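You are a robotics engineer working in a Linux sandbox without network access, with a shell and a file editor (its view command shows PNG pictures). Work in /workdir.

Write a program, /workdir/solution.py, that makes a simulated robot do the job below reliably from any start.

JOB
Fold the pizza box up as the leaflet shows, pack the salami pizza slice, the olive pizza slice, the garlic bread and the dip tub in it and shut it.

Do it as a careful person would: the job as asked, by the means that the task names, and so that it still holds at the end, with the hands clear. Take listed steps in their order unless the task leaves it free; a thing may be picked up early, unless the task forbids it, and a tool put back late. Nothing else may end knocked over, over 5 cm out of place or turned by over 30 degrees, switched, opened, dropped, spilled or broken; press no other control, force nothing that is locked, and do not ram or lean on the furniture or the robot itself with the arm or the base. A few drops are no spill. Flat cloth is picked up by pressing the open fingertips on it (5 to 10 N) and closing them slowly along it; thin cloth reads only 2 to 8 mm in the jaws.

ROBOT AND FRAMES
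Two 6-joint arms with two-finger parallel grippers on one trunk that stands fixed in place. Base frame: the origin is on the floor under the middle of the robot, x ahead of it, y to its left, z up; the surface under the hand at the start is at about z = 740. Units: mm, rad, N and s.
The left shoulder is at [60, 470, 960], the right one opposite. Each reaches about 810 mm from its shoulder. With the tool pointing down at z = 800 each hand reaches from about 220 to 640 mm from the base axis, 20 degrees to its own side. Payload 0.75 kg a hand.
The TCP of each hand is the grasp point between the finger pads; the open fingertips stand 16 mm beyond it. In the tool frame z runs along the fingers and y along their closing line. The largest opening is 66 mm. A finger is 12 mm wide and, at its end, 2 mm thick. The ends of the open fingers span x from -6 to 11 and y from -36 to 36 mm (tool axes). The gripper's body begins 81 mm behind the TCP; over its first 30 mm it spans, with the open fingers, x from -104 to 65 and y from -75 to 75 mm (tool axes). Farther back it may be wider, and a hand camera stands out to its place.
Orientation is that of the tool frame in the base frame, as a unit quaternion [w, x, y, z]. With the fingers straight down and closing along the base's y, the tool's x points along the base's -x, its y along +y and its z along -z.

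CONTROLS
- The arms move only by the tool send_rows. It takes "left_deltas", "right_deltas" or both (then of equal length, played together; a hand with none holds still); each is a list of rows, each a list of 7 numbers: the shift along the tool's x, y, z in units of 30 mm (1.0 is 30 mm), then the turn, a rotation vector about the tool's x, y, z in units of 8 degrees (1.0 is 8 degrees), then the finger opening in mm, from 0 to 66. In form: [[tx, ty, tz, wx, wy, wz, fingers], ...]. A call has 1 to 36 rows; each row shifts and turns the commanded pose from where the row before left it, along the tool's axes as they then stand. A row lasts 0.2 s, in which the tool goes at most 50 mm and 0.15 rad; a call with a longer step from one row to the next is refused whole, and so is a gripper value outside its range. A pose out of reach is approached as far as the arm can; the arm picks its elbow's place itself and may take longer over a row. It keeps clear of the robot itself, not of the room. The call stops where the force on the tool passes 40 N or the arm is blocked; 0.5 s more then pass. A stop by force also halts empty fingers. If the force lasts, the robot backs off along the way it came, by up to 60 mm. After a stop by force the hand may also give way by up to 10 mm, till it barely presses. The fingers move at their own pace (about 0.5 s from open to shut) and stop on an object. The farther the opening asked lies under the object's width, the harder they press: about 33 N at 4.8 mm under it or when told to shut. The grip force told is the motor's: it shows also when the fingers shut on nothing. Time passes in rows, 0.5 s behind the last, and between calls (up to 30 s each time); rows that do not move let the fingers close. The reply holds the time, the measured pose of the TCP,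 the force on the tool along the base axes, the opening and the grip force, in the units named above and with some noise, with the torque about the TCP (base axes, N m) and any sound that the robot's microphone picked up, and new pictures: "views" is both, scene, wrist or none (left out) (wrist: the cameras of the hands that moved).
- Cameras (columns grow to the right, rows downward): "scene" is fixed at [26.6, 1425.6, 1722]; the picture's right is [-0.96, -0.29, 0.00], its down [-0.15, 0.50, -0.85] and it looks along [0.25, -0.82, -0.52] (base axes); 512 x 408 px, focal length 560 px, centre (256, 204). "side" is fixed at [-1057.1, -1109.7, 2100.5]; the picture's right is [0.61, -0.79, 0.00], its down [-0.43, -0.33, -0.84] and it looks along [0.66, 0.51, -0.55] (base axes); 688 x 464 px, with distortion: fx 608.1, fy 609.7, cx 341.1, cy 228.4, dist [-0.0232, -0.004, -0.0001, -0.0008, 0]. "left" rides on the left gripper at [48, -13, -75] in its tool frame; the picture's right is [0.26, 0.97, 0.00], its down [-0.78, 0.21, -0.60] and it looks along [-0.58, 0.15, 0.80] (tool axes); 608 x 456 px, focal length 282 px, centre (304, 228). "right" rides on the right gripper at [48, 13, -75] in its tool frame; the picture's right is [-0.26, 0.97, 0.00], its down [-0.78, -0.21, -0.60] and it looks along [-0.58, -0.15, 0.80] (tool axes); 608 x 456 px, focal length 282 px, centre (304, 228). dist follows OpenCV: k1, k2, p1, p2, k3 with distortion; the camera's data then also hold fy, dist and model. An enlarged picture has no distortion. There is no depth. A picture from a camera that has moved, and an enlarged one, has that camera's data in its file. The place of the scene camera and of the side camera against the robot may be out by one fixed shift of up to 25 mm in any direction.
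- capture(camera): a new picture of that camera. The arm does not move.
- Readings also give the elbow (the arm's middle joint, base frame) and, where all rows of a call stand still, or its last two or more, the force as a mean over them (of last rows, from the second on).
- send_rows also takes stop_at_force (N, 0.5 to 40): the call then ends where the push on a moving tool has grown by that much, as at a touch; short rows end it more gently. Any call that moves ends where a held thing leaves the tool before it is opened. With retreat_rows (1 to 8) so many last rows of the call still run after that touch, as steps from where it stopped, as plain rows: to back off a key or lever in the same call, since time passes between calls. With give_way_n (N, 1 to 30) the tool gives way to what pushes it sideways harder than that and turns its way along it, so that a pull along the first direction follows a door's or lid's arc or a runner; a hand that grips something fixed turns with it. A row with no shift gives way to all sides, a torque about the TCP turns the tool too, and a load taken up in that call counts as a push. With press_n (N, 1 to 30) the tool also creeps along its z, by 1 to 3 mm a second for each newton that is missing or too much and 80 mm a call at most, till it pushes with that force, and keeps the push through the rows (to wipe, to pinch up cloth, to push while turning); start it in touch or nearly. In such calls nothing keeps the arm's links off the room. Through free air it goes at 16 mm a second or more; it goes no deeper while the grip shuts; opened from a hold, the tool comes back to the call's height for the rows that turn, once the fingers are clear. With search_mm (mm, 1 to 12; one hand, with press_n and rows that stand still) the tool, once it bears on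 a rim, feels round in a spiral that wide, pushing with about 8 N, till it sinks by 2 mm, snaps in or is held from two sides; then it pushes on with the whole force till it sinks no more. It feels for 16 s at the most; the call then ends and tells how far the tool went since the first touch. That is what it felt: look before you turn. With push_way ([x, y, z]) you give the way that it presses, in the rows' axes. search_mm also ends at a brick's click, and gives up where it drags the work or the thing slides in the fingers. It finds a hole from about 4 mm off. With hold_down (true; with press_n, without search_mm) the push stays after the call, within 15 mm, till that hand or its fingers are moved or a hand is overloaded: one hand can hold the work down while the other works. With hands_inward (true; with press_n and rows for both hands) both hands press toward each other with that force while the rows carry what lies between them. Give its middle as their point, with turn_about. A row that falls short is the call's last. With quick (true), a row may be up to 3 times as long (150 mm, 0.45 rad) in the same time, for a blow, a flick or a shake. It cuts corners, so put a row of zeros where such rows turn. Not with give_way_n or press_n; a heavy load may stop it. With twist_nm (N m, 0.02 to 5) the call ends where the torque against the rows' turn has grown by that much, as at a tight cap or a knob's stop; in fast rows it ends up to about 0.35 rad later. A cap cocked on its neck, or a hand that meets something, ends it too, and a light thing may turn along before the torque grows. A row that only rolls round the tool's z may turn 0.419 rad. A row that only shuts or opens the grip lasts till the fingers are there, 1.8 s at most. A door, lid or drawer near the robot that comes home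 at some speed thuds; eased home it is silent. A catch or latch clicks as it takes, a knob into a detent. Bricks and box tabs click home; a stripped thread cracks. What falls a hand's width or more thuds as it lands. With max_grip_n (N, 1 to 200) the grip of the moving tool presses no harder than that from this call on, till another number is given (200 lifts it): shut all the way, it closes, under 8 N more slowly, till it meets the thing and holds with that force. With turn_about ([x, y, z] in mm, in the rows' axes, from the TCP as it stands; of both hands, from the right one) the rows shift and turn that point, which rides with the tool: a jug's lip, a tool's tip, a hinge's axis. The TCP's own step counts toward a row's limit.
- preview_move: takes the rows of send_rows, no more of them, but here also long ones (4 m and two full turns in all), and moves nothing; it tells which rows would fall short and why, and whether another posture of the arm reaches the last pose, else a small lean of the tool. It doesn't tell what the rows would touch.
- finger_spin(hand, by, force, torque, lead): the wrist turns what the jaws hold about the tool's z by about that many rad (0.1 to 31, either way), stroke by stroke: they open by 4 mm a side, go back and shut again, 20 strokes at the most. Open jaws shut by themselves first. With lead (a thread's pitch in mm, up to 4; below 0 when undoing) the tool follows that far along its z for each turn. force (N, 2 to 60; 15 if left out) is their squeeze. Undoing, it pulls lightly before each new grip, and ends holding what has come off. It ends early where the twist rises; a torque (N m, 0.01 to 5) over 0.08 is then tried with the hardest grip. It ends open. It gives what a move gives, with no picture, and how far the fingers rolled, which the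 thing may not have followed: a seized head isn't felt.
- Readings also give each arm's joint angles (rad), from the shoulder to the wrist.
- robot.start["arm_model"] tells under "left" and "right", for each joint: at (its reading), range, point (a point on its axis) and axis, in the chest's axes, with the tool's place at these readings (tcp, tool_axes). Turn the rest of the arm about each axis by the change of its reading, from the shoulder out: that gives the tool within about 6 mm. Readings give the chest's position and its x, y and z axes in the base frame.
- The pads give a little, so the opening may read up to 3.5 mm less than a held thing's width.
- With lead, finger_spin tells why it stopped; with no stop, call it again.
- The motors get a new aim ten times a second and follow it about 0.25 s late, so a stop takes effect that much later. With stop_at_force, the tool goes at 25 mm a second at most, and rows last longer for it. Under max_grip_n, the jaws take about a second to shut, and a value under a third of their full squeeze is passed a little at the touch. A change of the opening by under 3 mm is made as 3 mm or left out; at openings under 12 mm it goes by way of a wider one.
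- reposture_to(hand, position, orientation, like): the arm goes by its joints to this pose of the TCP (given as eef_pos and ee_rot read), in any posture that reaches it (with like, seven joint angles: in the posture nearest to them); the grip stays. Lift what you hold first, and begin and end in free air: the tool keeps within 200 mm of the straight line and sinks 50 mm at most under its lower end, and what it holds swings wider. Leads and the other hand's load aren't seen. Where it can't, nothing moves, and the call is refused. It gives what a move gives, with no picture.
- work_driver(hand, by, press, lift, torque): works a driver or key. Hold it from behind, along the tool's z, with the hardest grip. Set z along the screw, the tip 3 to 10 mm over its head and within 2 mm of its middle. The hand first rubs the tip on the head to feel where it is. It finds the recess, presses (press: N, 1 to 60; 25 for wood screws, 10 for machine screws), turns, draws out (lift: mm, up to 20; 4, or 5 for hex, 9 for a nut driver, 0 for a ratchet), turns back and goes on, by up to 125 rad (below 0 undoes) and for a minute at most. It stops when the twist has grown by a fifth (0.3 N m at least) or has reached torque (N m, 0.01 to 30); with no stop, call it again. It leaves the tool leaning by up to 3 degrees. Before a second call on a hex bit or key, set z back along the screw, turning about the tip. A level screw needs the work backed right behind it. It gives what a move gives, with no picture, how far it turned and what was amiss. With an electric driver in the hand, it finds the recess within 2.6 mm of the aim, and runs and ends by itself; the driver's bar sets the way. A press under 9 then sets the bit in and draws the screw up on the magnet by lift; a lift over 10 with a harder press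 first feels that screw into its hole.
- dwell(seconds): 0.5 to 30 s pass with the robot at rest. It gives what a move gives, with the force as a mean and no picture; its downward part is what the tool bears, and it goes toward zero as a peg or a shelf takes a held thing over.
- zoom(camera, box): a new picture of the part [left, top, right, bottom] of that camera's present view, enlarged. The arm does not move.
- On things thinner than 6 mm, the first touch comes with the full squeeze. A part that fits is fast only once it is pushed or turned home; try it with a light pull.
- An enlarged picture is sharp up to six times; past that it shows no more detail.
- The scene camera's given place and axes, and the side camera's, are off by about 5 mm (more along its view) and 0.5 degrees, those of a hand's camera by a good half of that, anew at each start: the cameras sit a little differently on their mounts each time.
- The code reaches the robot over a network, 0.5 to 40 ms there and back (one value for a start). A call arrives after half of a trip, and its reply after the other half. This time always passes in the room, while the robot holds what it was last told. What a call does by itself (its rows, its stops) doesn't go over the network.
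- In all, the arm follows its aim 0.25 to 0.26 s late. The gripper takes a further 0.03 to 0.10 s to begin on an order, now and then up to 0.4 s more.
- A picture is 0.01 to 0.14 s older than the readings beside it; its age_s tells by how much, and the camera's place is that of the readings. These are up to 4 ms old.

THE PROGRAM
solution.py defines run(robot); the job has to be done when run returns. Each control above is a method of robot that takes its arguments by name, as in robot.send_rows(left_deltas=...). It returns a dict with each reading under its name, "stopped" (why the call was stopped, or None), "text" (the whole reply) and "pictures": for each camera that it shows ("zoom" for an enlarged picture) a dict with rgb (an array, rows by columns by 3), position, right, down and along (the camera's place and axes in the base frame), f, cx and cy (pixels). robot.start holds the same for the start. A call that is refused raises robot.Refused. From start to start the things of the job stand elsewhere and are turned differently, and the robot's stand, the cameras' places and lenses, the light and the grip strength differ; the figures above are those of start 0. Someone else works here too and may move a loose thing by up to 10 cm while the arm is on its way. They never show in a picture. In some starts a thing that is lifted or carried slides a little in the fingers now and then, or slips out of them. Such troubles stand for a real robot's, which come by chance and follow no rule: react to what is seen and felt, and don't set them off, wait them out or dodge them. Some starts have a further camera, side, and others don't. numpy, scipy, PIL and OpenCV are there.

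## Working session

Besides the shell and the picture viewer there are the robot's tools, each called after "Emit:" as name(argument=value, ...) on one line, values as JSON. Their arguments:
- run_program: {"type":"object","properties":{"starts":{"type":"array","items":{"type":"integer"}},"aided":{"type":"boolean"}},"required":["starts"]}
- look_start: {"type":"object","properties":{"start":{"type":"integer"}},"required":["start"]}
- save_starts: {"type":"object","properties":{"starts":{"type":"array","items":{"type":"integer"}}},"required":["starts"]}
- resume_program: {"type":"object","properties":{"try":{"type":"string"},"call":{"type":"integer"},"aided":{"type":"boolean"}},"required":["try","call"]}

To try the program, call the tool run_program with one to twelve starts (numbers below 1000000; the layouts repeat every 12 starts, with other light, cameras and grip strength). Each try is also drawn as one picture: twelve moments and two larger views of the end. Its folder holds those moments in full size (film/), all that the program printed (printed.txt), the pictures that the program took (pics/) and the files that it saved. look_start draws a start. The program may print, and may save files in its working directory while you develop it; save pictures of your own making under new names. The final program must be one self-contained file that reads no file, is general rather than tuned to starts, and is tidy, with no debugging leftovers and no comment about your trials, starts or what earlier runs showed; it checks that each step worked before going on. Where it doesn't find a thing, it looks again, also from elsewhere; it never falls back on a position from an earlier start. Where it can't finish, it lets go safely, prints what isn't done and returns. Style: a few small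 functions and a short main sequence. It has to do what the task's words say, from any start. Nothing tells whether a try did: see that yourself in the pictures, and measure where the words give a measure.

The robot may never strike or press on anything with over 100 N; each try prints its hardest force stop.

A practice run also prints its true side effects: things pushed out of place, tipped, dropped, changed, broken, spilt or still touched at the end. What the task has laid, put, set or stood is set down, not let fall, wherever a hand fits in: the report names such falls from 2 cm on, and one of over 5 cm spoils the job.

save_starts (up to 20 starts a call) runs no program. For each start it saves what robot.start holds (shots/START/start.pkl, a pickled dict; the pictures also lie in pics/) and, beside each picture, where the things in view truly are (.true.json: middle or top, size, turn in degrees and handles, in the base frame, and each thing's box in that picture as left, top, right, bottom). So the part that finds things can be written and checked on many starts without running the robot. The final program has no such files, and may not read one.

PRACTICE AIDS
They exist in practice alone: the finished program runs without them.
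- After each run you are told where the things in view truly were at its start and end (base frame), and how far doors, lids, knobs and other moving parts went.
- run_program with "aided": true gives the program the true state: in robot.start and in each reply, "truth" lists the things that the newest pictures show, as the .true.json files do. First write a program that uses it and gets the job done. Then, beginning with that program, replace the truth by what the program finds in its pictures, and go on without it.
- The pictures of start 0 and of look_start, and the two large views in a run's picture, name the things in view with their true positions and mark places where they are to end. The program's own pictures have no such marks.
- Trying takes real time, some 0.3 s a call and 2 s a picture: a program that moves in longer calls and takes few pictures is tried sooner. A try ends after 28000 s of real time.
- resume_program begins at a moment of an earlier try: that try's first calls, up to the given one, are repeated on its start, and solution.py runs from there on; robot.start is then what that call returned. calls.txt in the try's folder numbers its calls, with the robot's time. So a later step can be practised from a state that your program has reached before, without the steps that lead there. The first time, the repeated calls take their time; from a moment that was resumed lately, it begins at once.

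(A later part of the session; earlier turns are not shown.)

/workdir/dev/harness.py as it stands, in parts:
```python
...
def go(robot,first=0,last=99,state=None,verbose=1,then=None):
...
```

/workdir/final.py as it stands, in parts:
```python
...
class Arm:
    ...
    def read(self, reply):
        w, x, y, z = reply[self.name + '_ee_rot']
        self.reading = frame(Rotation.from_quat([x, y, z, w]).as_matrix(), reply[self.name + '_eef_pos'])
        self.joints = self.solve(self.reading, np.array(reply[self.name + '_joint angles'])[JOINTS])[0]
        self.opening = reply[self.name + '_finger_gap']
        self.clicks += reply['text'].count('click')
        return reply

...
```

```bash
cd /workdir && cat src/h_steps.py src/g_food.py; cat dev/harness.py dev/build.py dev/bites.py dev/brief.py
```

```text
# ---------------------------------------------------------------- the job

OVER_FRONT = tool((0, -130, 170), -Z, -X)      # from here the left hand sees into the box


def park(arm):
    visit(arm, 370, 330 if arm.name == 'left' else -440, 260, 0)


def lay_out(left, right):
    survey(right, [(290, y, 310, 0) for y in (-190, -60, -330)], 1, 260, 60)
    drag(right, 465, -170)
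    survey(right, [(300, -130, 190, 0), (400, -110, 130, 80), (380, -380, 140, -80), (430, -230, 150, 10, (-.3, 0)),
                   (380, -150, 120, -70, (0, .5)), (330, -300, 150, 60, (.3, -.3))], 6)
    park(right)
    survey(left, [(330, 30, 220, -60), (340, 40, 130, -100), (370, 20, 130, -10, (0, -.6)),
                  (340, 0, 120, -90, (.2, -.6)), (300, -10, 170, -10)], 5)
    park(left)


def fold_sides(left, right):
    fold(right, FAR_SIDE, 85, lambda: drag(right, 465, -170))
    fold(right, NEAR_SIDE, 85, lambda: carry(right, 412, -160, FAR_HOLD))


def fold_ears(left, right):
    for u, place, x in ((1, (398, -160), -50), (-1, (362, -180), 30)):
        carry(right, *place)
        pin(left, x, -190, (0, .9, -1), X, 12)
        for v in (1, -1):
            turn_ear(right, u, v)
        left.rise(120)
    park(left)


def fold_front(left, right):
    fold(right, WALL_TOP, 24, lambda: carry(right, 365, -178))
    carry(right, 385, -75)
    pin(right, 0, 0, (0, -.8, -1), -Y, 14)
    rolled = roll_over(left)
    park(right)
    if not (rolled and click_home(left)):
        raise NotDone('the tabs of the front wall did not click in')
    left.box.angles |= {'front': 89.5, 'wall top': 80, 'inner wall': 100, 'near front ear': 90, 'far front ear': 90,
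                        'near side': 89, 'far side': 89}
    park(left)


def fold_lid(left, right):
    fold(right, NEAR_WING, 84, lambda: carry(right, 402, 10))
    fold(right, FAR_WING, 84, lambda: carry(right, 400, 10))
    fold(right, LID_FLAP, 80, lambda: carry(right, 395, -5), most=162)
    carry(right, 385, 25)
    right.travel(leaning(LID_FLAP, -40, 130, 0))
    pin(left, -20, 10, (0, .8, -1), X, 14)
    sweep(right, LID_FLAP)


def raise_back(left, right):
    lift_back(right)
    park(left)
    carry(right, 345, 30)
    park(right)


def pack_food(left, right):
    """Lays the foods in the box; where one can't be got at, the box is slid aside and the others come first."""
    lying, order = {}, list(FOODS)
    lookouts, stands = cycle(LOOKOUTS), cycle([(325, -20), (350, 30)])
    for _ in range(15):
        hover(left, OVER_FRONT)
        notice(left, lying, *left.box.pose[:2, 3], 150)
        waiting = [food for food in order if not is_packed(left.box, lying, food)]
        if not waiting:
            return
        food = waiting[0]
        way = approach(left, lying, food, lookouts)
        if way:
            put_in(left, lying, food, way)
        else:
            lying.pop(food.name, None)
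            order.sort(key=lambda other: other is food)
            carry(left, *next(stands), FRONT_HOLD)
    raise NotDone('this could not be laid in the box: ' + ', '.join(food.name for food in waiting))


def shut_lid(left, right):
    angles = left.box.angles
    for _ in range(4):
        slope = angles['back'] + angles['lid'] - 6
        hover(left, OVER_FRONT)
        slope = (swing_lid if slope < 110 else tuck_lid)(left, right, slope)
        left.move(left.aim @ shift(z=-50))
        left.move(shift(0, -110, 60) @ left.aim)
        if push_lid(right, slope, 181):
            right.press([(right.aim, 0)] * 5, 8)
            right.wait(3)
        right.rise(230)
        park(left)
        right.wait(10)
        hover(right, tool((90, 40, 220), -Z, -Y), [lid_angles(slope) for slope in (60, 100, 130, 160, 180)])
        if angles['back'] + angles['lid'] > 175:
            park(right)
            return
    raise NotDone('the lid does not stay shut')


STEPS = [('laying the blank out', lay_out), ('folding the sides up', fold_sides), ('turning the ears in', fold_ears),
         ('rolling the front wall', fold_front), ('folding up the flaps of the lid', fold_lid),
         ('raising the back wall', raise_back), ('packing the food', pack_food), ('shutting the lid', shut_lid)]


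def run(robot):
    box = SimpleNamespace(pose=on_table(400, -130), angles=dict.fromkeys(PANELS, 0.))
    left, right = Arm(robot, 'left', box), Arm(robot, 'right', box)
    for k, (_, step) in enumerate(STEPS):
        try:
            step(left, right)
        except (NotDone, robot.Refused) as reason:
            for arm in (left, right):
                arm.start_afresh()
                arm.grip(min(arm.opening + 20, OPEN))
                arm.rise(150)
            print(f'Stopped because {reason}. Not done:', ', '.join(name for name, _ in STEPS[k:]))
            return
# ---------------------------------------------------------------- the food

Food = namedtuple('Food', 'name top width outline marks tint holds run_up')
Plan = namedtuple('Plan', 'start end entry grip')
LOOKOUTS = [(460, 320, 230, 0), (440, 200, 240, 90), (290, 300, 240, 0), (440, 400, 220, -90), (370, 130, 220, -90),
            (300, 130, 220, 0), (450, 160, 200, -30)]
CORNERS = [(40, -38), (-40, -38), (40, 42), (-40, 42)]


def oval(a, b, x=0, y=0):
    return np.array([(x + a * cos(t), y + b * sin(t), 0) for t in range(0, 360, 10)])


def soft(value, no, yes):
    return np.clip((value - no) / (yes - no), 0, 1)


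def hue(r, g, b):
    """Near 0 for yellow and near 1 for red, whatever the camera's saturation."""
    return np.log(r / g) / np.maximum(np.log(r / b), .3)


def red(r, g, b):
    return soft(hue(r, g, b), .5, .72)


def black(r, g, b):
    return soft(r / cv2.dilate(r, np.ones((13, 13))), .85, .6) * soft(cv2.blur(np.log(r / b), (13, 13)), .15, .3)


def pale(r, g, b):
    return soft(hue(r, g, b), .36, .26) * soft(np.log(r / b), .16, .26)


def green(r, g, b):
    return soft(np.log(g / r), .1, .3)


# A food's frame lies under its middle, and it is known by marks of one tint on its top.  A hold is the middle and
# the heading of the closing line.  A slice is too wide at its crust and slips from a grip on both straight sides,
# so the open fingers take a run-up along one side and the crust, which are more nearly parallel, till they jam.
SLICE = np.array([(0, -42, 0)] + [(82 * sin(t), 82 * cos(t) - 42, 0) for t in range(-28, 29, 7)])
SLICE_HOLDS = [(-1.5, 15.5, 132), (1.5, 15.5, -132)]
SALAMI = [oval(9.5, 9.5, x, y) for x, y in ((-11, 8), (15.5, 10), (1, -14))]
OLIVES = [oval(5.3, 5.3, x, y) for x, y in ((-17.5, 10), (-1, 13), (16, 11.5), (-7, -4), (8, -2.5), (0, -19.5))]
FOODS = [Food('salami pizza slice', 15, 58, SLICE, SALAMI, red, SLICE_HOLDS, 15),
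         Food('olive pizza slice', 16.5, 58, SLICE, OLIVES, black, SLICE_HOLDS, 15),
         Food('garlic bread', 19, 42, oval(39, 23), [oval(36, 20.5)], pale, [(0, 0, 90), (0, 0, 270)], 0),
         Food('dip tub', 21.5, 42, oval(23, 23), [oval(23, 23)], green, [(0, 0, a) for a in range(0, 360, 30)], 0)]


def stencil(food, yaw):
    """Weights, one to the mm, that give the share of tint on a food's marks less the share just around them."""
    marks = [np.int32((apply(turn(Z, yaw), mark)[:, :2] + 45) * 16) + 6 for mark in food.marks]
    on = cv2.resize(cv2.fillPoly(np.zeros((364, 364), 'f4'), marks, 1, shift=2), (91, 91), interpolation=cv2.INTER_AREA)
    around = cv2.dilate(on, cv2.getStructuringElement(cv2.MORPH_ELLIPSE, (9, 9))) - on
    return on / on.sum() - around / around.sum()


def ground_under(view, food, pose):
    """The height of what a food lies on: the board, or else the table or the box's floor."""
    radius = norm(food.outline, axis=1).max() + 6
    ring = view.sample(view.tone, view.project(apply(inv(view.camera) @ pose, oval(radius, radius)))[None])
    on_board = pose[1, 3] > BOARD_EDGE and (ring > 0).sum() > .3 * (ring < 0).sum()
    return BOARD if on_board else TABLE + CARD / 2


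def spot(view, food, x, y, reach):
    """The food's pose in the robot's frame if the picture shows it within `reach` of (x, y), else None."""
    def match(ground, yaws):
        steps = np.arange(-reach - 45, reach + 46)
        plane = np.dstack([*np.meshgrid(x + steps, y + steps), np.full((len(steps),) * 2, ground)])
        pixels = view.project(apply(inv(view.camera), plane + food.top * Z))
        tint = food.tint(*cv2.split(view.sample(view.rgb, pixels) + 1e-3))
        found = [(cv2.minMaxLoc(cv2.matchTemplate(tint, stencil(food, yaw), cv2.TM_CCORR)), yaw) for yaw in yaws]
        (_, score, _, (column, row)), yaw = max(found, key=lambda f: f[0][1])
        return score, yaw, shift(*plane[row + 45, column + 45]) @ turn(Z, yaw)

    _, yaw, pose = match(BOARD, range(0, 360, 10))
    score, _, pose = match(ground_under(view, food, pose), range(yaw - 6, yaw + 7))
    return pose if score > .55 else None


def notice(arm, lying, x, y, reach):
    """Takes a picture and notes in `lying` the pose of each food that it shows within `reach` of (x, y)."""
    view = arm.look()
    for food in FOODS:
        pose = spot(view, food, x, y, reach)
        if pose is not None:
            lying[food.name] = pose


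def inspect(arm, lying, food, pose):
    """Looks at a food and its neighbours from a pose, and tells whether it lies where it was thought to."""
    arm.travel(pose, OPEN)
    expected = lying.pop(food.name)
    notice(arm, lying, *expected[:2, 3], 110)
    return food.name in lying and norm((lying[food.name] - expected)[:2, 3]) < 15


def grips(food, outward):
    """The tool's poses before and at each grip on a food, the surest first; the arm stretches `outward`."""
    found = []
    for (x, y, line), way, pitch, roll in product(food.holds, (X, -X), range(-30, 31, 6), (0, 4, -4, 8, -8)):
        hold, hand = shift(x, y) @ turn(Z, line), turn(X, pitch) @ turn(Y, roll) @ tool((0, 0, 0), -Z, way, (2, 0, 10))
        heights = apply(hand, list(product((-6, 6), (-food.width / 2, food.width / 2), TIP[2:])))[:, 2]
        entry, grip = (hold @ shift(0, -back, 3.5 - heights.min()) @ hand for back in (food.run_up, 0))
        too_high = max(np.ptp(heights) + 9 - food.top, 0)
        found.append((abs(pitch - 2) + 2 * abs(roll) + 6 * too_high + 2 * grip[:3, 0] @ outward, entry, grip))
    return [poses for _, *poses in sorted(found, key=lambda f: f[0])]


def keep_off(points, outlines):
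    return all(cv2.pointPolygonTest(np.float32(outline[:, :2]), point[:2].tolist(), True) < -1
               for outline in outlines for point in points)


def has_room(poses, gap, outlines):
    """Whether at these poses the fingers keep off the box's walls and off the foods with these outlines."""
    fingers = [(x, side * (gap / 2 + 2 + depth / 3), TIP[2] - depth) for depth in range(0, 80, 5)
               for x in (-3 - .38 * depth, 2, 7 + .33 * depth) for side in (-1, 1)]
    fingers = np.concatenate([apply(pose, fingers) for pose in poses])
    at_wall = abs(abs(fingers[fingers[:, 2] < 55, :2]).max(1) - 99) < 11
    return not at_wall.any() and keep_off(fingers[fingers[:, 2] < fingers[:, 2].min() + 17], outlines)


def places(food, outlines):
    """Poses for a food in the free corners of the box, those first that leave most room around it."""
    for x, y in CORNERS:
        found = []
        for yaw in range(0, 360, 15):
            outline = apply(turn(Z, yaw), food.outline)
            middle = (x, y, CARD) - (outline.min(0) + outline.max(0)) / 2
            room = min(norm(outline + middle, axis=1).min(), 15) - np.ptp(outline, axis=0).max()
            if keep_off([middle, *(outline + middle)], outlines):
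                found.append((room, shift(*middle) @ turn(Z, yaw)))
        yield from (pose for _, pose in sorted(found, key=lambda f: -f[0]))


def way_in(start, end):
    """A food's poses on its way into the box: low over the board, higher only at the walls."""
    return [shift(z=np.interp(abs(pose[:2, 3]).max(), (160, 205), (76, 42)) - pose[2, 3]) @ pose
            for pose in (start, *between(start, end, 15))]


def needs_turn(arm, pose):
    return norm(rotation_vector(inv(arm.aim) @ pose)) > 20


def plan(arm, lying, food, close):
    """The food's pose, a free place for it in the box, and the entry and grip with which the arm can lay it there.

    A hand that is `close` over the food keeps its heading if it can.
    """
    poses = {name: inv(arm.box.pose) @ pose for name, pose in lying.items()}
    others = [apply(poses[other.name], other.outline) for other in FOODS if other is not food and other.name in poses]
    start, ends = poses[food.name], list(places(food, others))
    hands = grips(food, -unit(apply(inv(lying[food.name]), arm.pivots[1]) * (1, 1, 0)))
    for hand in sorted(hands, key=lambda hand: close and needs_turn(arm, start @ hand[0])):
        high = shift(z=70) @ start @ hand[0]
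        joints, miss = arm.posture(high)
        if miss < .5 and has_room(start @ hand, OPEN, others) and arm.manages([high, *start @ hand], joints):
            for end in ends:
                way = [pose @ hand[1] for pose in (*way_in(start, end), end)]
                if has_room(end @ hand, min(food.width + 14, OPEN), others) and arm.manages(way, joints):
                    return Plan(start, end, *hand)


def take(arm, entry, grip, least):
    """Closes softly on a food and lifts it a little; tells whether it stays in the fingers, at least this wide."""
    arm.travel(shift(z=30) @ entry)
    arm.move(shift(z=22) @ entry, within=1.5)
    arm.glide(between(arm.aim, entry, 6), OPEN)
    arm.move(entry, within=2)
    if norm(apply(arm.at, TIP) - apply(entry, TIP)) > 5:
        return False
    grip = shift(*(grip - entry)[:3, 3] / 3) @ grip
    arm.glide(between(entry, grip, 4), OPEN)
    arm.move(grip, within=2)
    arm.grip(0, 4)
    arm.wait(2)
    if least < arm.opening and bring(arm, [shift(z=z) @ grip for z in (0, 5, 10, 15)], least):
        arm.wait(1)
        if least < arm.opening < OPEN - 3:
            return True
        arm.move(grip, arm.opening, within=2)
    return False


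def approach(arm, lying, food, lookouts):
    """Finds a food and comes down over it, looking again on the way; gives the plan for it, or None without one."""
    for _ in range(12):
        if food.name not in lying:
            visit(arm, *next(lookouts))
            notice(arm, lying, 470, 210, 290)
            continue
        arm.rise(85)
        for height, close in ((75, False), (35, True), (0, True)):
            way = plan(arm, lying, food, close)
            if way is None:
                return None
            pose = shift(z=height) @ way.start @ way.entry
            if close and needs_turn(arm, pose) or height and not inspect(arm, lying, food, pose):
                break
        else:
            return way
    return None


def put_in(arm, lying, food, way):
    """One try at laying a food in the box.  If it has slid in the fingers, they keep higher so as not to land on it."""
    start, end, entry, grip = way
    firm, loose = food.width - 9, 8
    held = take(arm, start @ entry, start @ grip, firm)
    held = held and bring(arm, [pose @ grip for pose in way_in(start, end)], loose)
    for pose, least in ((shift(z=22) @ end @ grip, loose), (shift(z=1) @ end @ grip, firm)):
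        held = held and arm.opening > least and bring(arm, between(arm.aim, pose), least)
        if held:
            arm.move(pose, within=2)
    lying[food.name] = arm.pose(arm.joints) @ inv(grip)
    arm.grip(min(max(arm.opening, food.width) + 14, OPEN))
    arm.move(arm.aim @ inv(grip) @ entry)
    arm.rise(75)
    inspect(arm, lying, food, shift(z=10) @ arm.aim)


def is_packed(box, lying, food):
    if food.name not in lying:
        return False
    return abs(apply(shift(y=-2) @ inv(box.pose) @ lying[food.name], food.outline)[:, :2]).max() < 88
"""dev: runs final.py's steps with logging against the truth, saves/restores state"""
import sys,pickle,time,types,traceback,numpy as np
sys.path.insert(0,'/workdir/dev')
from build import build
from exp import boxframe,Logged
from steps import NAMES
F=types.ModuleType('final'); sys.modules['final']=F
SRC=build(); exec(compile(SRC.replace('    return pose if score >','    spot.score = score; return pose if score >'),'/workdir/final.py','exec'),F.__dict__)
np.set_printoptions(precision=1,suppress=True,linewidth=170)
REN={'top':'wall top','inner':'inner wall','flap':'lid flap'}
S=types.SimpleNamespace(B=None,ang={},E={},log=[],robot=None,things={},verbose=1,shots=0)
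def short(n): return ''.join(w[0] for w in n.split())+('' if ' ' in n else n[1:3])
def out(*a,end='\n'):
    if S.robot is None: return print(*a,end=end)
    with open('log.txt','a') as f: print(*a,end=end,file=f)
def note(r):
    if r.get('truth'):
        S.B=boxframe(r,S.B)
        for t in r['truth']:
            if 'now' in t: n=NAMES[t['name'][10:]]; S.ang[REN.get(n,n)]=t['now']
            else: S.things[t['name']]=t
class Spy(Logged):
    def __getattr__(s,k):
        f=getattr(s._r,k)
        def g(**kw):
            r=f(**kw); s.n+=1; note(r)
            if k=='capture' and kw['camera'] in ('left','right'): S.shots+=1; S.pos=r['pictures'][kw['camera']]['position']
            if k=='capture' and S.verbose>5:
                from kin import reading
                h=kw['camera']; out('creep',F.six(F.inv(reading(s.last,h))@F.camera_frame(r['pictures'][h])@F.inv(F.inv(reading(s.start,h))@F.camera_frame(s.start['pictures'][h]))).round(2)*10,end=' ')
            if k!='capture': s.last=r
            odd=[l[:70] for l in r['text'].split('\n') if not l.startswith(('t:','left_','right_','chest','left joints','right joints','stops so far','picture','Picture')) and l.strip()]
            if odd and k!='capture' and S.verbose: out(f' >>{s.n}',odd[:2],end=' ')
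            return r
        return g
def wrap(name,after):
    f=getattr(F,name)
    def g(*a,**k):
        r=f(*a,**k); after(r,*a,**k); return r
    setattr(F,name,g)
def where(B): return f'({B[0,3]:.0f},{B[1,3]:.0f},{np.degrees(np.arctan2(B[1,0],B[0,0]))%360:.0f})'
def after_locate(r,view,box,options,*a,**k):
    if S.robot is None: return
    S.fit=r; S.log.append(dict(call=S.robot.n,shot=S.shots-1,pos=S.pos,camera=view.camera,guess=box,options=options,a=a,k=k,fit=r,B=S.B,ang=dict(S.ang)))
    if r is None: out(f' NOFIT@{S.robot.n}',end=' ')
def after_survey(r,arm,*a,**k):
    if S.B is not None: S.E[arm.name]=S.B@F.inv(arm.box.pose)
    if S.verbose>1: out(arm.name,'cal',arm.errors,arm.mount[:3,3],where(arm.box.pose),S.B is not None and where(S.B))
def after_sight(r,arm,options=({},),*a,**k):
    if not r: return
    txt=' '.join(f'{short(c)}={arm.box.angles[c]:.0f}'+(f'/{S.ang.get(c,0):.0f}' if S.B is not None else '') for c in options[0])
    if S.B is not None and arm.name in S.E:
        p=F.apply(arm.at,F.TIP)*(1,1,0); e=F.apply(F.inv(S.B)@S.E[arm.name]@arm.box.pose,p)-p
        if S.verbose>1 or np.abs(e).max()>4: txt+=' e'+','.join(f'{x:.0f}' for x in e)
    if S.verbose>1 or S.fit.misses>.15*S.fit.hits: txt+=f' h{S.fit.hits}-{S.fit.misses}'
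    if txt and S.verbose: out(f'[{txt.strip()}]',end=' ')
wrap('locate',after_locate); wrap('survey',after_survey); wrap('sight',after_sight)
def watch(name):
    f=getattr(F,name)
    def g(arm,flap,*a,**k):
        S.flap=flap; S.first=True
        if S.verbose>1: out('\n'+name[:2],end=' ')
        if name=='wedge' and a[0]!=15: out(f'P{a[0]}',end=' ')
        try: return f(arm,flap,*a,**k)
        finally: S.flap=None
    setattr(F,name,g)
S.flap=None; watch('wedge'); watch('overbend')
def spy_follow(arm,path,**k):
    ok=follow0(arm,path,**k); fl=S.flap
    if fl and S.verbose>1 and S.B is not None and (('max_grip_n' in k or len(path)==8) and ('press_n' in k or path[-1][1]==0) or S.verbose>2 and 'press_n' in k):
        T=F.inv(fl.edge)@F.inv(S.B)@S.E[arm.name]@arm.pose(arm.joints); p=F.apply(T,F.TIP-fl.way*arm.opening/2*F.Y); o=F.apply(T,F.TIP+fl.way*arm.opening/2*F.Y)
        out(f"<{S.ang[fl.crease]:.0f} g{arm.opening:.0f}/{S.robot.last[arm.name+'_grip_force']:.0f} t{np.degrees(np.arcsin(T[0,2])):.1f} {p[0]:.0f},{p[2]:.1f} o{o[2]:.1f} f{F.norm(S.robot.last[arm.name+'_contact_force']):.0f}>",end='')
    return ok
follow0=F.Arm.follow; F.Arm.follow=spy_follow
def state(): return ' '.join(f'{short(n)}={v:.0f}' for n,v in S.ang.items() if abs(v)>2)
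def tell(name,names=None):
    def after(r,*a,**k):
        if S.verbose: out(f"\n{name}@{S.robot.n}",'' if r is None else r,where(S.B) if S.B is not None else '',' '.join(f'{S.ang.get(n,0):.0f}' for n in names or ()),end=' ')
    wrap(name,after)
FR=['front','wall top','inner wall','near side','far side','near front ear','far front ear']
tell('roll_over',FR); tell('click_home',FR); tell('turn_ear',[n for n in F.PANELS if 'ear' in n.split()]); tell('lift_back',['back','lid'])
def rel(name):
    t=S.things.get(name)
    if not t or S.B is None: return ''
    p=F.apply(F.inv(S.B),t['centre']); return f"({p[0]:.0f},{p[1]:.0f},{t['centre'][2]-740-t['size'][2]/2:.0f} y{(t['yaw']-np.degrees(np.arctan2(S.B[1,0],S.B[0,0]))+180)%360-180:.0f} t{t['tilt']})"
def after_plan(r,arm,lying,food,*a):
    S.food=food.name
    if r is None: out('NOPLAN',food.name[:3],end=' '); return
    st,e,_,g=r; S.plan=f"l{np.degrees(np.arctan2(g[1,1],g[0,1])):.0f} p{np.degrees(np.arcsin(g[2,0])):.0f} r{np.degrees(np.arcsin(g[2,1])):.0f} to({e[0,3]:.0f},{e[1,3]:.0f} y{F.six(e)[5]:.0f})"
wrap('plan',after_plan)
wrap('take',lambda r,arm,e,pose,w: out(f"\n{S.food[:3]}@{S.robot.n} {S.plan} {r} g{arm.opening:.0f}/{S.robot.last['left_grip_force']:.0f}",end=' '))
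wrap('bring',lambda r,arm,poses,w: (w and r) or out(f"bring {r} g{arm.opening:.0f}",rel(S.food) if w else f"{S.ang.get('back',0):.0f}+{S.ang.get('lid',0):.0f} {where(S.B) if S.B is not None else ''}",end=' '))
S.spots={}
wrap('spot',lambda r,view,food,*a: S.spots.__setitem__(food.name,(F.spot.score,0 if r is None else (r[2,3]-740)/100)))
def after_inspect(r,arm,lying,food,pose):
    p=lying.get(food.name); q=None if p is None else F.inv(arm.box.pose)@p
    if S.verbose<2 and r and abs(q[:2,3]).max()>100 and S.spots[food.name][0]>.7: return
    out("[%.0f%+.0f"%tuple(100*np.array(S.spots[food.name])),'none' if p is None else f'{q[0,3]:.0f},{q[1,3]:.0f}',rel(food.name)*bool(not r or abs(q[:2,3]).max()<100 or S.verbose>1)+']',end=' ')
wrap('inspect',after_inspect)
S.food=''
def save(tag,left,right):
    for a in (left,right): a.robot=None
    pickle.dump((left,right,S.B,S.ang,S.E,S.things,S.robot.n),open(f'{tag}.pkl','wb'))
    for a in (left,right): a.robot=S.robot
    out(f'\n== {tag} @{S.robot.n}',where(S.B) if S.B is not None else where(left.box.pose),' '.join(f'{short(n)}={v:.0f}' for n,v in S.ang.items() if abs(v)>2))
def begin(robot,state=None,verbose=1):
    S.verbose=verbose; open('final_used.py','w').write(SRC)
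    if state:
        left,right,S.B,S.ang,S.E,S.things,n=pickle.load(open('/workdir/runs/'+state,'rb')); S.robot=left.robot=right.robot=Spy(robot,n)
    else:
        S.robot=Spy(robot); box=F.SimpleNamespace(pose=F.on_table(400,-130),angles=dict.fromkeys(F.PANELS,0.))
        left,right=F.Arm(S.robot,'left',box),F.Arm(S.robot,'right',box)
    note(robot.start); return left,right
def go(robot,first=0,last=99,state=None,verbose=1,then=None):
    left,right=begin(robot,state,verbose); t=time.time()
    try:
        for k,(name,step) in list(enumerate(F.STEPS))[first:last+1]:
            step(left,right); save(f's{k}',left,right)
        if then: then(left,right)
        print('DONE')
    except F.NotDone as e: out('\nNOT DONE:',e); print('NOT DONE',S.robot.n,e); save('fail',left,right)
    except Exception: out(traceback.format_exc()[-1500:]); print(traceback.format_exc()[-400:])
    finally:
        pickle.dump(S.log,open('log.pkl','wb')); print(f'{time.time()-t:.0f}s')
move0=F.Arm.move
def spy_move(arm,pose,gap=None,within=8):
    ok=move0(arm,pose,gap,within)
    if not ok and S.verbose:
        e=F.apply(arm.at,F.TIP)-F.apply(pose,F.TIP)
        if F.norm(e)>(3.5 if S.verbose>1 else max(5,within+1)): out(f"MISS@{S.robot.n}",','.join(f'{x:.0f}' for x in e),'f'+','.join(f'{x:.0f}' for x in S.robot.last[arm.name+'_contact_force']),end=' ')
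    return ok
F.Arm.move=spy_move
import glob
def build():
    s='\n\n'.join(open(f).read().strip('\n')+'\n' for f in sorted(glob.glob('/workdir/src/*.py')))
    open('/workdir/final.py','w').write(s); return s
if __name__=='__main__': print(len(build().split('\n')),'lines')
"""bites.py RUN...: first-bite attempts per flap"""
import sys,re
for run in sys.argv[1:]:
    s=open(f'/workdir/runs/{run}/log.txt').read(); res={}
    for l in s.split('\n'):
        if not l.startswith('we'): continue
        a=re.findall(r'<(-?\d+) g(\d+)/(-?\d+) t(-?[\d.]+) (-?\d+),',l); m=re.search(r'\[(\w+)=-?\d+/(-?\d+)',l)
        if not a or not m or int(a[0][0])>=6: continue
        res.setdefault(m[1],[]).append('/'.join(x[0] for x in a[1:])+'>'+m[2])
    print(run,' | '.join(k+' '+' '.join(v) for k,v in res.items()))
"""brief.py RUN... : short form of log.txt"""
import sys,re
for run in sys.argv[1:]:
    s=open(f'/workdir/runs/{run}/log.txt').read()
    s=re.sub(r'<[^<>]*>','',s)
    s=re.sub(r'\[(\w+=-?\d+/-?\d+ )*e[-\d,]+ h\d+-\d+\]',lambda m:(lambda t,e,h:(' '.join(t)+(' e'+e if max(abs(int(x)) for x in e.split(','))>4 else '')+(f' h{h[0]}-{h[1]}' if int(h[1])>.15*int(h[0]) else '')))(re.findall(r'=(-?\d+/-?\d+)',m[0]),re.search(r'[\[ ]e([-\d,]+) h',m[0])[1],re.search(r'h(\d+)-(\d+)',m[0]).groups()),s)
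    s=re.sub(r'(left|right) cal [^\n]*\n','',s)
    s=re.sub(r'\[(\d+)\+\d+ [-\d,]+ \([^)]*\)\]',r'\1',s)
    s=re.sub(r">>(\d+) \['stopped in row \d+ \((\w)\w+ hand\): the force[^\]]*\]",r'F\2@\1',s)
    s=re.sub(r">>(\d+) \['([^\]]{0,40})[^\]\n]*\]",r'>>\1 \2',s)
    s=re.sub(r'MISS@\d+ [3-8],[3-7],-[12]\d f\S+','M',s)
    s=re.sub(r'MISS@\d+ (-?[0-5],){2}-?[0-5] f\S+','m',s)
    s=re.sub(r'(== s\d @\d+ \S+)[^\n]*',r'\1',s)
    s=re.sub(r'\n(we|ov|turn_ear|click_home|lift_back)',r' \1',s); s=re.sub(r' +',' ',s); s=re.sub(r'\n\s*\n','\n',s)
    print('#####',run,s)
```

```bash
cd /workdir && diff tmp/f_fold_095.py src/f_fold.py; cat src/c_vision.py
```

```text
93c93,99
< def level(arm, flap, pose, tilt, down):
---
> def fingertips(arm, flap):
>     """Where the inner and the outer one of the open fingertips are, from a flap's crease."""
>     tips = TIP + np.outer((-1, 1), flap.way * OPEN / 2 * Y)
>     return apply(inv(laid_flat(arm.box.pose) @ flap.edge) @ arm.pose(arm.joints), tips)
> 
> 
> def level(arm, flap, press, tilt):
96,97c102,103
<         arm.press([(pose(tilt), OPEN)] * 2, 15, down)
<         inner, outer = apply(arm.pose(arm.joints), TIP + np.outer((-1, 1), flap.way * OPEN / 2 * Y))[:, 2]
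---
>         press(tilt)
>         inner, outer = fingertips(arm, flap)[:, 2]
113,114c119,120
< def wedge(arm, flap, skim):
<     """Raises a low flap: one fingertip pins the card behind the crease while the other lifts the flap's edge.
---
> def wedge(arm, flap, force):
>     """Raises a low flap: one fingertip pins the card behind the crease with `force`, the other lifts the flap's edge.
116c122
<     The outer fingertip comes up to that edge `skim` mm over the table.
---
>     To get hold of an edge that lies flat, the outer fingertip slides up to it on the table and squeezes hard.
119,120c125,126
<     flat, behind = angle < 6, OPEN - flap.width * cos(angle)
<     tilt, x = (-6, -behind - 2) if flat else (0, -behind + 2)
---
>     flat, behind = angle < 12, OPEN - flap.width * cos(angle)
>     tilt, x = (-6, 7 - behind) if flat else (0, 5 - behind)
127a134,136
>     def press(tilt, force=force):
>         return arm.press([(pose(x, 1, tilt), OPEN)] * 2, force, down)
> 
133,137c142,150
<     arm.move(pose(5 - behind, 55, tilt), OPEN)
<     arm.move(pose(5 - behind, 7, tilt), within=1.5)
<     arm.follow([(pose(5 - behind, z, tilt), OPEN) for z in ramp(7, skim, 3)]
<                + [(pose(u, skim, tilt), OPEN) for u in ramp(5 - behind, x, 3)])
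<     bears = all(arm.press([(pose(x, 1, tilt), OPEN)] * 2, force, down) for force in (4, 8, 12, 15))
---
>     arm.move(pose(x, 55, tilt), OPEN)
>     arm.move(pose(x, 7, tilt), within=1.5)
>     arm.follow([(pose(x, z, tilt), OPEN) for z in ramp(7, 1, 3)])
>     x -= 0 if flat else 3
>     bears = press(tilt, 4) and press(tilt, 8)
>     while bears and flat and fingertips(arm, flap)[1, 0] > flap.width - 3 and x > -behind - 30:
>         x -= 3
>         bears = press(tilt, 8)
>     bears = bears and press(tilt, 12) and press(tilt)
139,141c152,155
<         tilt = level(arm, flap, lambda t: pose(x, 1, t), tilt, down)
<     if bears and arm.press([(pose(x, 1, tilt), least_gap(0))] * 3, 15, down, max_grip_n=9):
<         tilts = np.r_[ramp(tilt, 10, 8), ramp(10, 22 if flat else 30, 8)]
---
>         tilt = level(arm, flap, press, tilt)
>     squeeze, push = (25, 4) if flat else (9, 10)
>     if bears and arm.press([(pose(x, 1, tilt), max(least_gap(0), flat * 54))] * 3, force, down, max_grip_n=squeeze):
>         tilts = np.r_[ramp(tilt, 10, 8), ramp(10, 22 if angle < 6 else 30, 8)]
143,145c157,158
<         path = [(pose(x - min(10, 2 * k + 2), 1, t), gaps[k]) for k, t in enumerate(tilts)]
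<         way = flap.edge[:3, :3] @ (-.2, 0, -1)
<         if all(arm.press(part, 15, way, max_grip_n=14 if flat else 9) for part in (path[:8], path[8:])):
---
>         path = [(pose(x - min(push, 2 * k + 2), 1, t), gaps[k]) for k, t in enumerate(tilts)]
>         if all(arm.press(part, force, flap.edge[:3, :3] @ (-.2, 0, -1)) for part in (path[:8], path[8:])):
147,149c160,163
<     tilt = np.degrees(np.arcsin(arm.aim[:3, 2] @ flap.edge[:3, 0]))
<     arm.follow([(pose(-behind - 12, 12, tilt), OPEN)] * 2, max_grip_n=200)
<     arm.move(pose(-behind, 75, tilt / 2))
---
>     x, tilt = fingertips(arm, flap)[0, 0], np.degrees(np.arcsin(arm.aim[:3, 2] @ flap.edge[:3, 0]))
>     arm.press([(pose(x, 1, tilt), arm.gap)] * 4, 3)
>     arm.follow([(pose(x, 12, tilt), OPEN)] * 2, max_grip_n=200)
>     arm.move(pose(x, 75, tilt / 2))
185,186c199,200
<     place, skims = arm.box.pose @ flap.edge, cycle((1, -1, 0))
<     for _ in range(30):
---
>     place, forces = arm.box.pose @ flap.edge, cycle((15, 20))
>     for _ in range(50):
194c208
<             wedge(arm, flap, next(skims) if angle < 6 else 1)
---
>             wedge(arm, flap, next(forces) if angle < 6 else 15)
# ---------------------------------------------------------------- seeing the box

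Fit = namedtuple('Fit', 'box angles hits misses weight')


def camera_frame(picture):
    axes = np.c_[picture['right'], picture['down'], picture['along']]
    return frame(Rotation.from_matrix(axes).as_matrix(), picture['position'])


class View:
    """A hand camera's picture.

    `tone` sorts it into brown (1), bare table (-1) and anything else (0); in `kind` only the card is left as brown.
    """

    def __init__(self, picture, camera):
        self.camera, self.f = camera, picture['f']
        self.centre = np.array([picture['cx'], picture['cy']]) - .5
        rgb = cv2.GaussianBlur(picture['rgb'].astype('f4'), (0, 0), .7) + 6
        rows, columns = np.indices(rgb.shape[:2])
        rays = np.dstack([columns - self.centre[0], rows - self.centre[1], np.full(rows.shape, self.f)])
        x, y, _ = np.moveaxis(self.on_plane(rays, TABLE), 2, 0)
        work = rgb[(x > TABLE_EDGE) & (x < 720) & (abs(y + 100) < 550)]
        self.rgb = rgb / np.median(work[work[:, 2] >= .85 * np.percentile(work[:, 2], 96)], 0)
        warmth, bright = np.log(self.rgb[..., 0] / self.rgb[..., 2]), self.rgb.max(2)
        self.tone = np.float32((warmth > .24) & (bright > .24)) - ((warmth < .19) & (bright > .45))
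        self.kind = self.tone * (y < BOARD_EDGE)

    def project(self, points):
        """Pixels of points that are given in the camera's frame."""
        return self.centre + self.f * points[..., :2] / np.maximum(points[..., 2:], 1)

    def on_plane(self, rays, height):
        """Where rays that are given in the camera's frame meet a level plane, in the robot's frame."""
        rays = rays @ self.camera[:3, :3].T
        return self.camera[:3, 3] + rays * (height - self.camera[2, 3]) / np.minimum(rays[..., 2:], -1e-6)

    def sample(self, image, pixels):
        x, y = np.float32(pixels[..., 0]), np.float32(pixels[..., 1])
        return cv2.remap(image, x, y, cv2.INTER_LINEAR)


def meets_card(frames, eye, targets):
    """Which rays from the eye through the targets meet a panel."""
    hit = np.zeros(len(targets), bool)
    for k, back in enumerate(inv(frames)):
        start, rays = apply(back, eye), (targets - eye) @ back[:3, :3].T
        for face in (0, CARD):
            t = (face - start[2]) / (rays[:, 2] + 1e-9)
            x, y = np.clip((start[:2] + t[:, None] * rays[:, :2]) * 2 + 800.5, 0, 1599).astype(int).T
            hit |= (t > 0) & (SHEET[y, x] >> k & 1 > 0)
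    return hit


def silhouette(view, box, angles):
    """Points of the box's outline as the camera would see it, the outward way at each, and their panels."""
    frames = np.array(list(panel_frames(angles).values()))
    eye = inv(box) @ view.camera
    points = np.einsum('nij,nj->ni', frames[RIM_PANELS, :3, :3], RIM_POINTS) + frames[RIM_PANELS, :3, 3]
    along = np.einsum('nij,nj->ni', frames[RIM_PANELS, :3, :3], RIM_DIRECTIONS)
    rays = points - eye[:3, 3]
    across = unit(np.cross(rays, along))
    pixel = across * norm(rays, axis=1, keepdims=True) / view.f
    hit = {k: meets_card(frames, eye[:3, 3], points + k * pixel) for k in (-5, -1, 1, 5)}
    side = np.int8(hit[-1] & hit[-5] & ~hit[1] & ~hit[5]) - np.int8(hit[1] & hit[5] & ~hit[-1] & ~hit[-5])
    keep = (side != 0) & (rays @ eye[:3, 2] > 40)
    return points[keep], (across * side[:, None])[keep], RIM_PANELS[keep]


def search(view, box, angles, reach, swing, step):
    """The score and pose of the best place for the box within `reach` mm and `swing` degrees of the guess."""
    points, outward, _ = silhouette(view, box, angles)
    if len(points) < 20:
        return -np.inf, box
    steps = np.arange(-(reach // step), reach // step + 1) * step
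    shifts = np.array([(x, y, 0) for x in steps for y in steps])
    to_camera, best = inv(view.camera) @ box, []
    for yaw in np.linspace(-swing, swing, int(swing * 3 / step) * 2 + 1):
        kinds = []
        for side in (-1, 1):
            seen = apply(to_camera @ turn(Z, yaw), points[::2] + side * step * outward[::2])
            kinds.append(view.sample(view.kind, view.project(seen + (shifts @ to_camera[:3, :3].T)[:, None])))
        scores = np.minimum(kinds[0], -kinds[1]).sum(1) - .02 * norm(shifts, axis=1)
        best.append((scores.max(), box @ shift(*shifts[scores.argmax()]) @ turn(Z, yaw)))
    return max(best, key=lambda found: found[0])


def find_edges(view, pixels, normals, reach):
    """How far along each normal the card gives way to the table (nan: nowhere), and whether that place is in view."""
    offsets = np.arange(-reach - 3, reach + 4)
    lines = pixels[:, None] + normals[:, None] * offsets[:, None]
    kind, blue = view.sample(view.kind, lines), view.sample(view.rgb[..., 2], lines)
    rise = (blue[:, 4:-2] - blue[:, 2:-4]) / (blue[:, 6:] + .05)
    rise *= (kind[:, :-6] > .3) & (kind[:, 6:] < -.3)
    k = np.clip((rise * np.exp(-(offsets[3:-3] / reach) ** 2)).argmax(1), 1, 2 * reach - 1)
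    before, top, after = (rise[np.arange(len(k)), k + i] for i in (-1, 0, 1))
    found = k - reach + np.clip(.5 * (before - after) / np.minimum(before - 2 * top + after, -1e-6), -.5, .5)
    return np.where(top > .06, found, np.nan), (abs(kind[:, [reach - 2, reach + 8]]) > .5).all(1)


def crease_levers(angles, points, gradients, panels):
    """How each measured edge moves for a degree at each crease."""
    columns = []
    for T, (_, point, axis, _) in zip(panel_frames(angles).values(), PANELS.values()):
        columns.append(np.cross(points - apply(T, (*point, CARD / 2)), gradients) @ (T[:3, :3] @ axis))
    return np.radians(np.transpose(columns)) * MOVED_BY[panels]


def refine(view, box, angles, spread, reaches):
    """Fits the box's pose and creases to the edges in the picture; `spread` tells how far each may be off."""
    change, prior = np.zeros(len(spread)), np.diag(1 / np.square(spread))
    fit = Fit(box, angles, 0, 0, None)
    for reach in reaches:
        points, outward, panels = silhouette(view, fit.box, fit.angles)
        if len(points) < 20:
            return Fit(box, angles, 0, 0, None)
        to_camera = inv(view.camera) @ fit.box
        seen = apply(to_camera, points)
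        planes = outward @ to_camera[:3, :3].T
        off, visible = find_edges(view, view.project(seen), unit(planes[:, :2]), reach)
        gradients = outward * (view.f / seen[:, 2] / norm(planes[:, :2], axis=1))[:, None]
        rows = np.c_[gradients, np.radians(np.cross(points, gradients)),
                     crease_levers(fit.angles, points, gradients, panels)][np.isfinite(off)]
        errors, step, scale = off[np.isfinite(off)], np.zeros(len(spread)), max(reach / 4, 1)
        for wide in (3, 1.5, 1):
            weights = .25 / (scale * (1 + ((errors - rows @ step) / (wide * scale)) ** 2)) ** 2
            weight = rows.T @ (rows * weights[:, None])
            step = np.linalg.solve(weight + prior, rows.T @ (weights * errors) - prior @ change)
        change += step
        hit = abs(off) < 2.5
        visible &= view.on_plane(seen, TABLE)[:, 0] > TABLE_EDGE
        fit = Fit(fit.box @ nudge(step[:6]), dict(zip(PANELS, change[6:] + list(angles.values()))),
                  hit.sum(), (visible & ~hit).sum(), weight[:6, :6])
    return fit


def overlap(view, box, angles):
    """By how many pixels the card outweighs the table within the box's outline."""
    covered = np.zeros(view.kind.shape, np.uint8)
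    for k, T in enumerate(panel_frames(angles).values()):
        pixels = view.project(apply(inv(view.camera) @ box @ T, RIM_POINTS[RIM_PANELS == k]))
        for face in (pixels[::2], pixels[1::2]):
            cv2.fillPoly(covered, [np.int32(np.clip(face, -3e3, 3e3) * 16)], 1, shift=4)
    return view.kind[covered > 0].sum()


def locate(view, box, options, reach=40, swing=8, sure=True):
    """The box near the guess, with its creases near one of the `options`, or None if the picture doesn't show it.

    With `sure` the camera's pose is trusted, so that the box is known to lie flat at the table's height.
    """
    step = 10 if sure else 20
    spread = [15, 15, *((1.2, .25, .25) if sure else (20, 4, 4)), 5]
    for name, (parent, *_) in PANELS.items():
        loose = 4 if name.endswith(' ear') and options[0][parent] > 70 else 1.5 if options[0][name] else .1
        spread.append(20 if np.ptp([o[name] for o in options]) else loose)
    found = sorted(((*search(view, box, o, reach, swing, step), o) for o in options), key=lambda f: -f[0])
    starts = [(B, o) for _, B, o in found[:4]] + [(box, o) for *_, o in found[:2]]
    reaches = (24, 16, 10, 6, 4, 4) if sure else (40, 32, 24, 16, 10, 6, 4, 4)
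    fits = [refine(view, B, o, spread, reaches) for B, o in starts]
    fits = [fit for fit in fits if fit.hits >= 40 and fit.misses < .35 * fit.hits]
    return max(fits, key=lambda fit: overlap(view, fit.box, fit.angles), default=None)
```

```bash
cd /workdir && python3 - <<'E'
s=open('src/f_fold.py').read()
s=s.replace("    x -= 0 if flat else 3\n","    if not flat:\n        x -= 3\n").replace("cycle((15, 20))","cycle((20, 15))")
open('src/f_fold.py','w').write(s)
E
python3 dev/build.py; awk 'length>120' final.py; cat > solution.py <<'E'
import sys; sys.path.insert(0,'/workdir/dev')
from harness import *
def run(robot): go(robot,0,7,None,verbose=2)
E
```

```text
1325 lines
```

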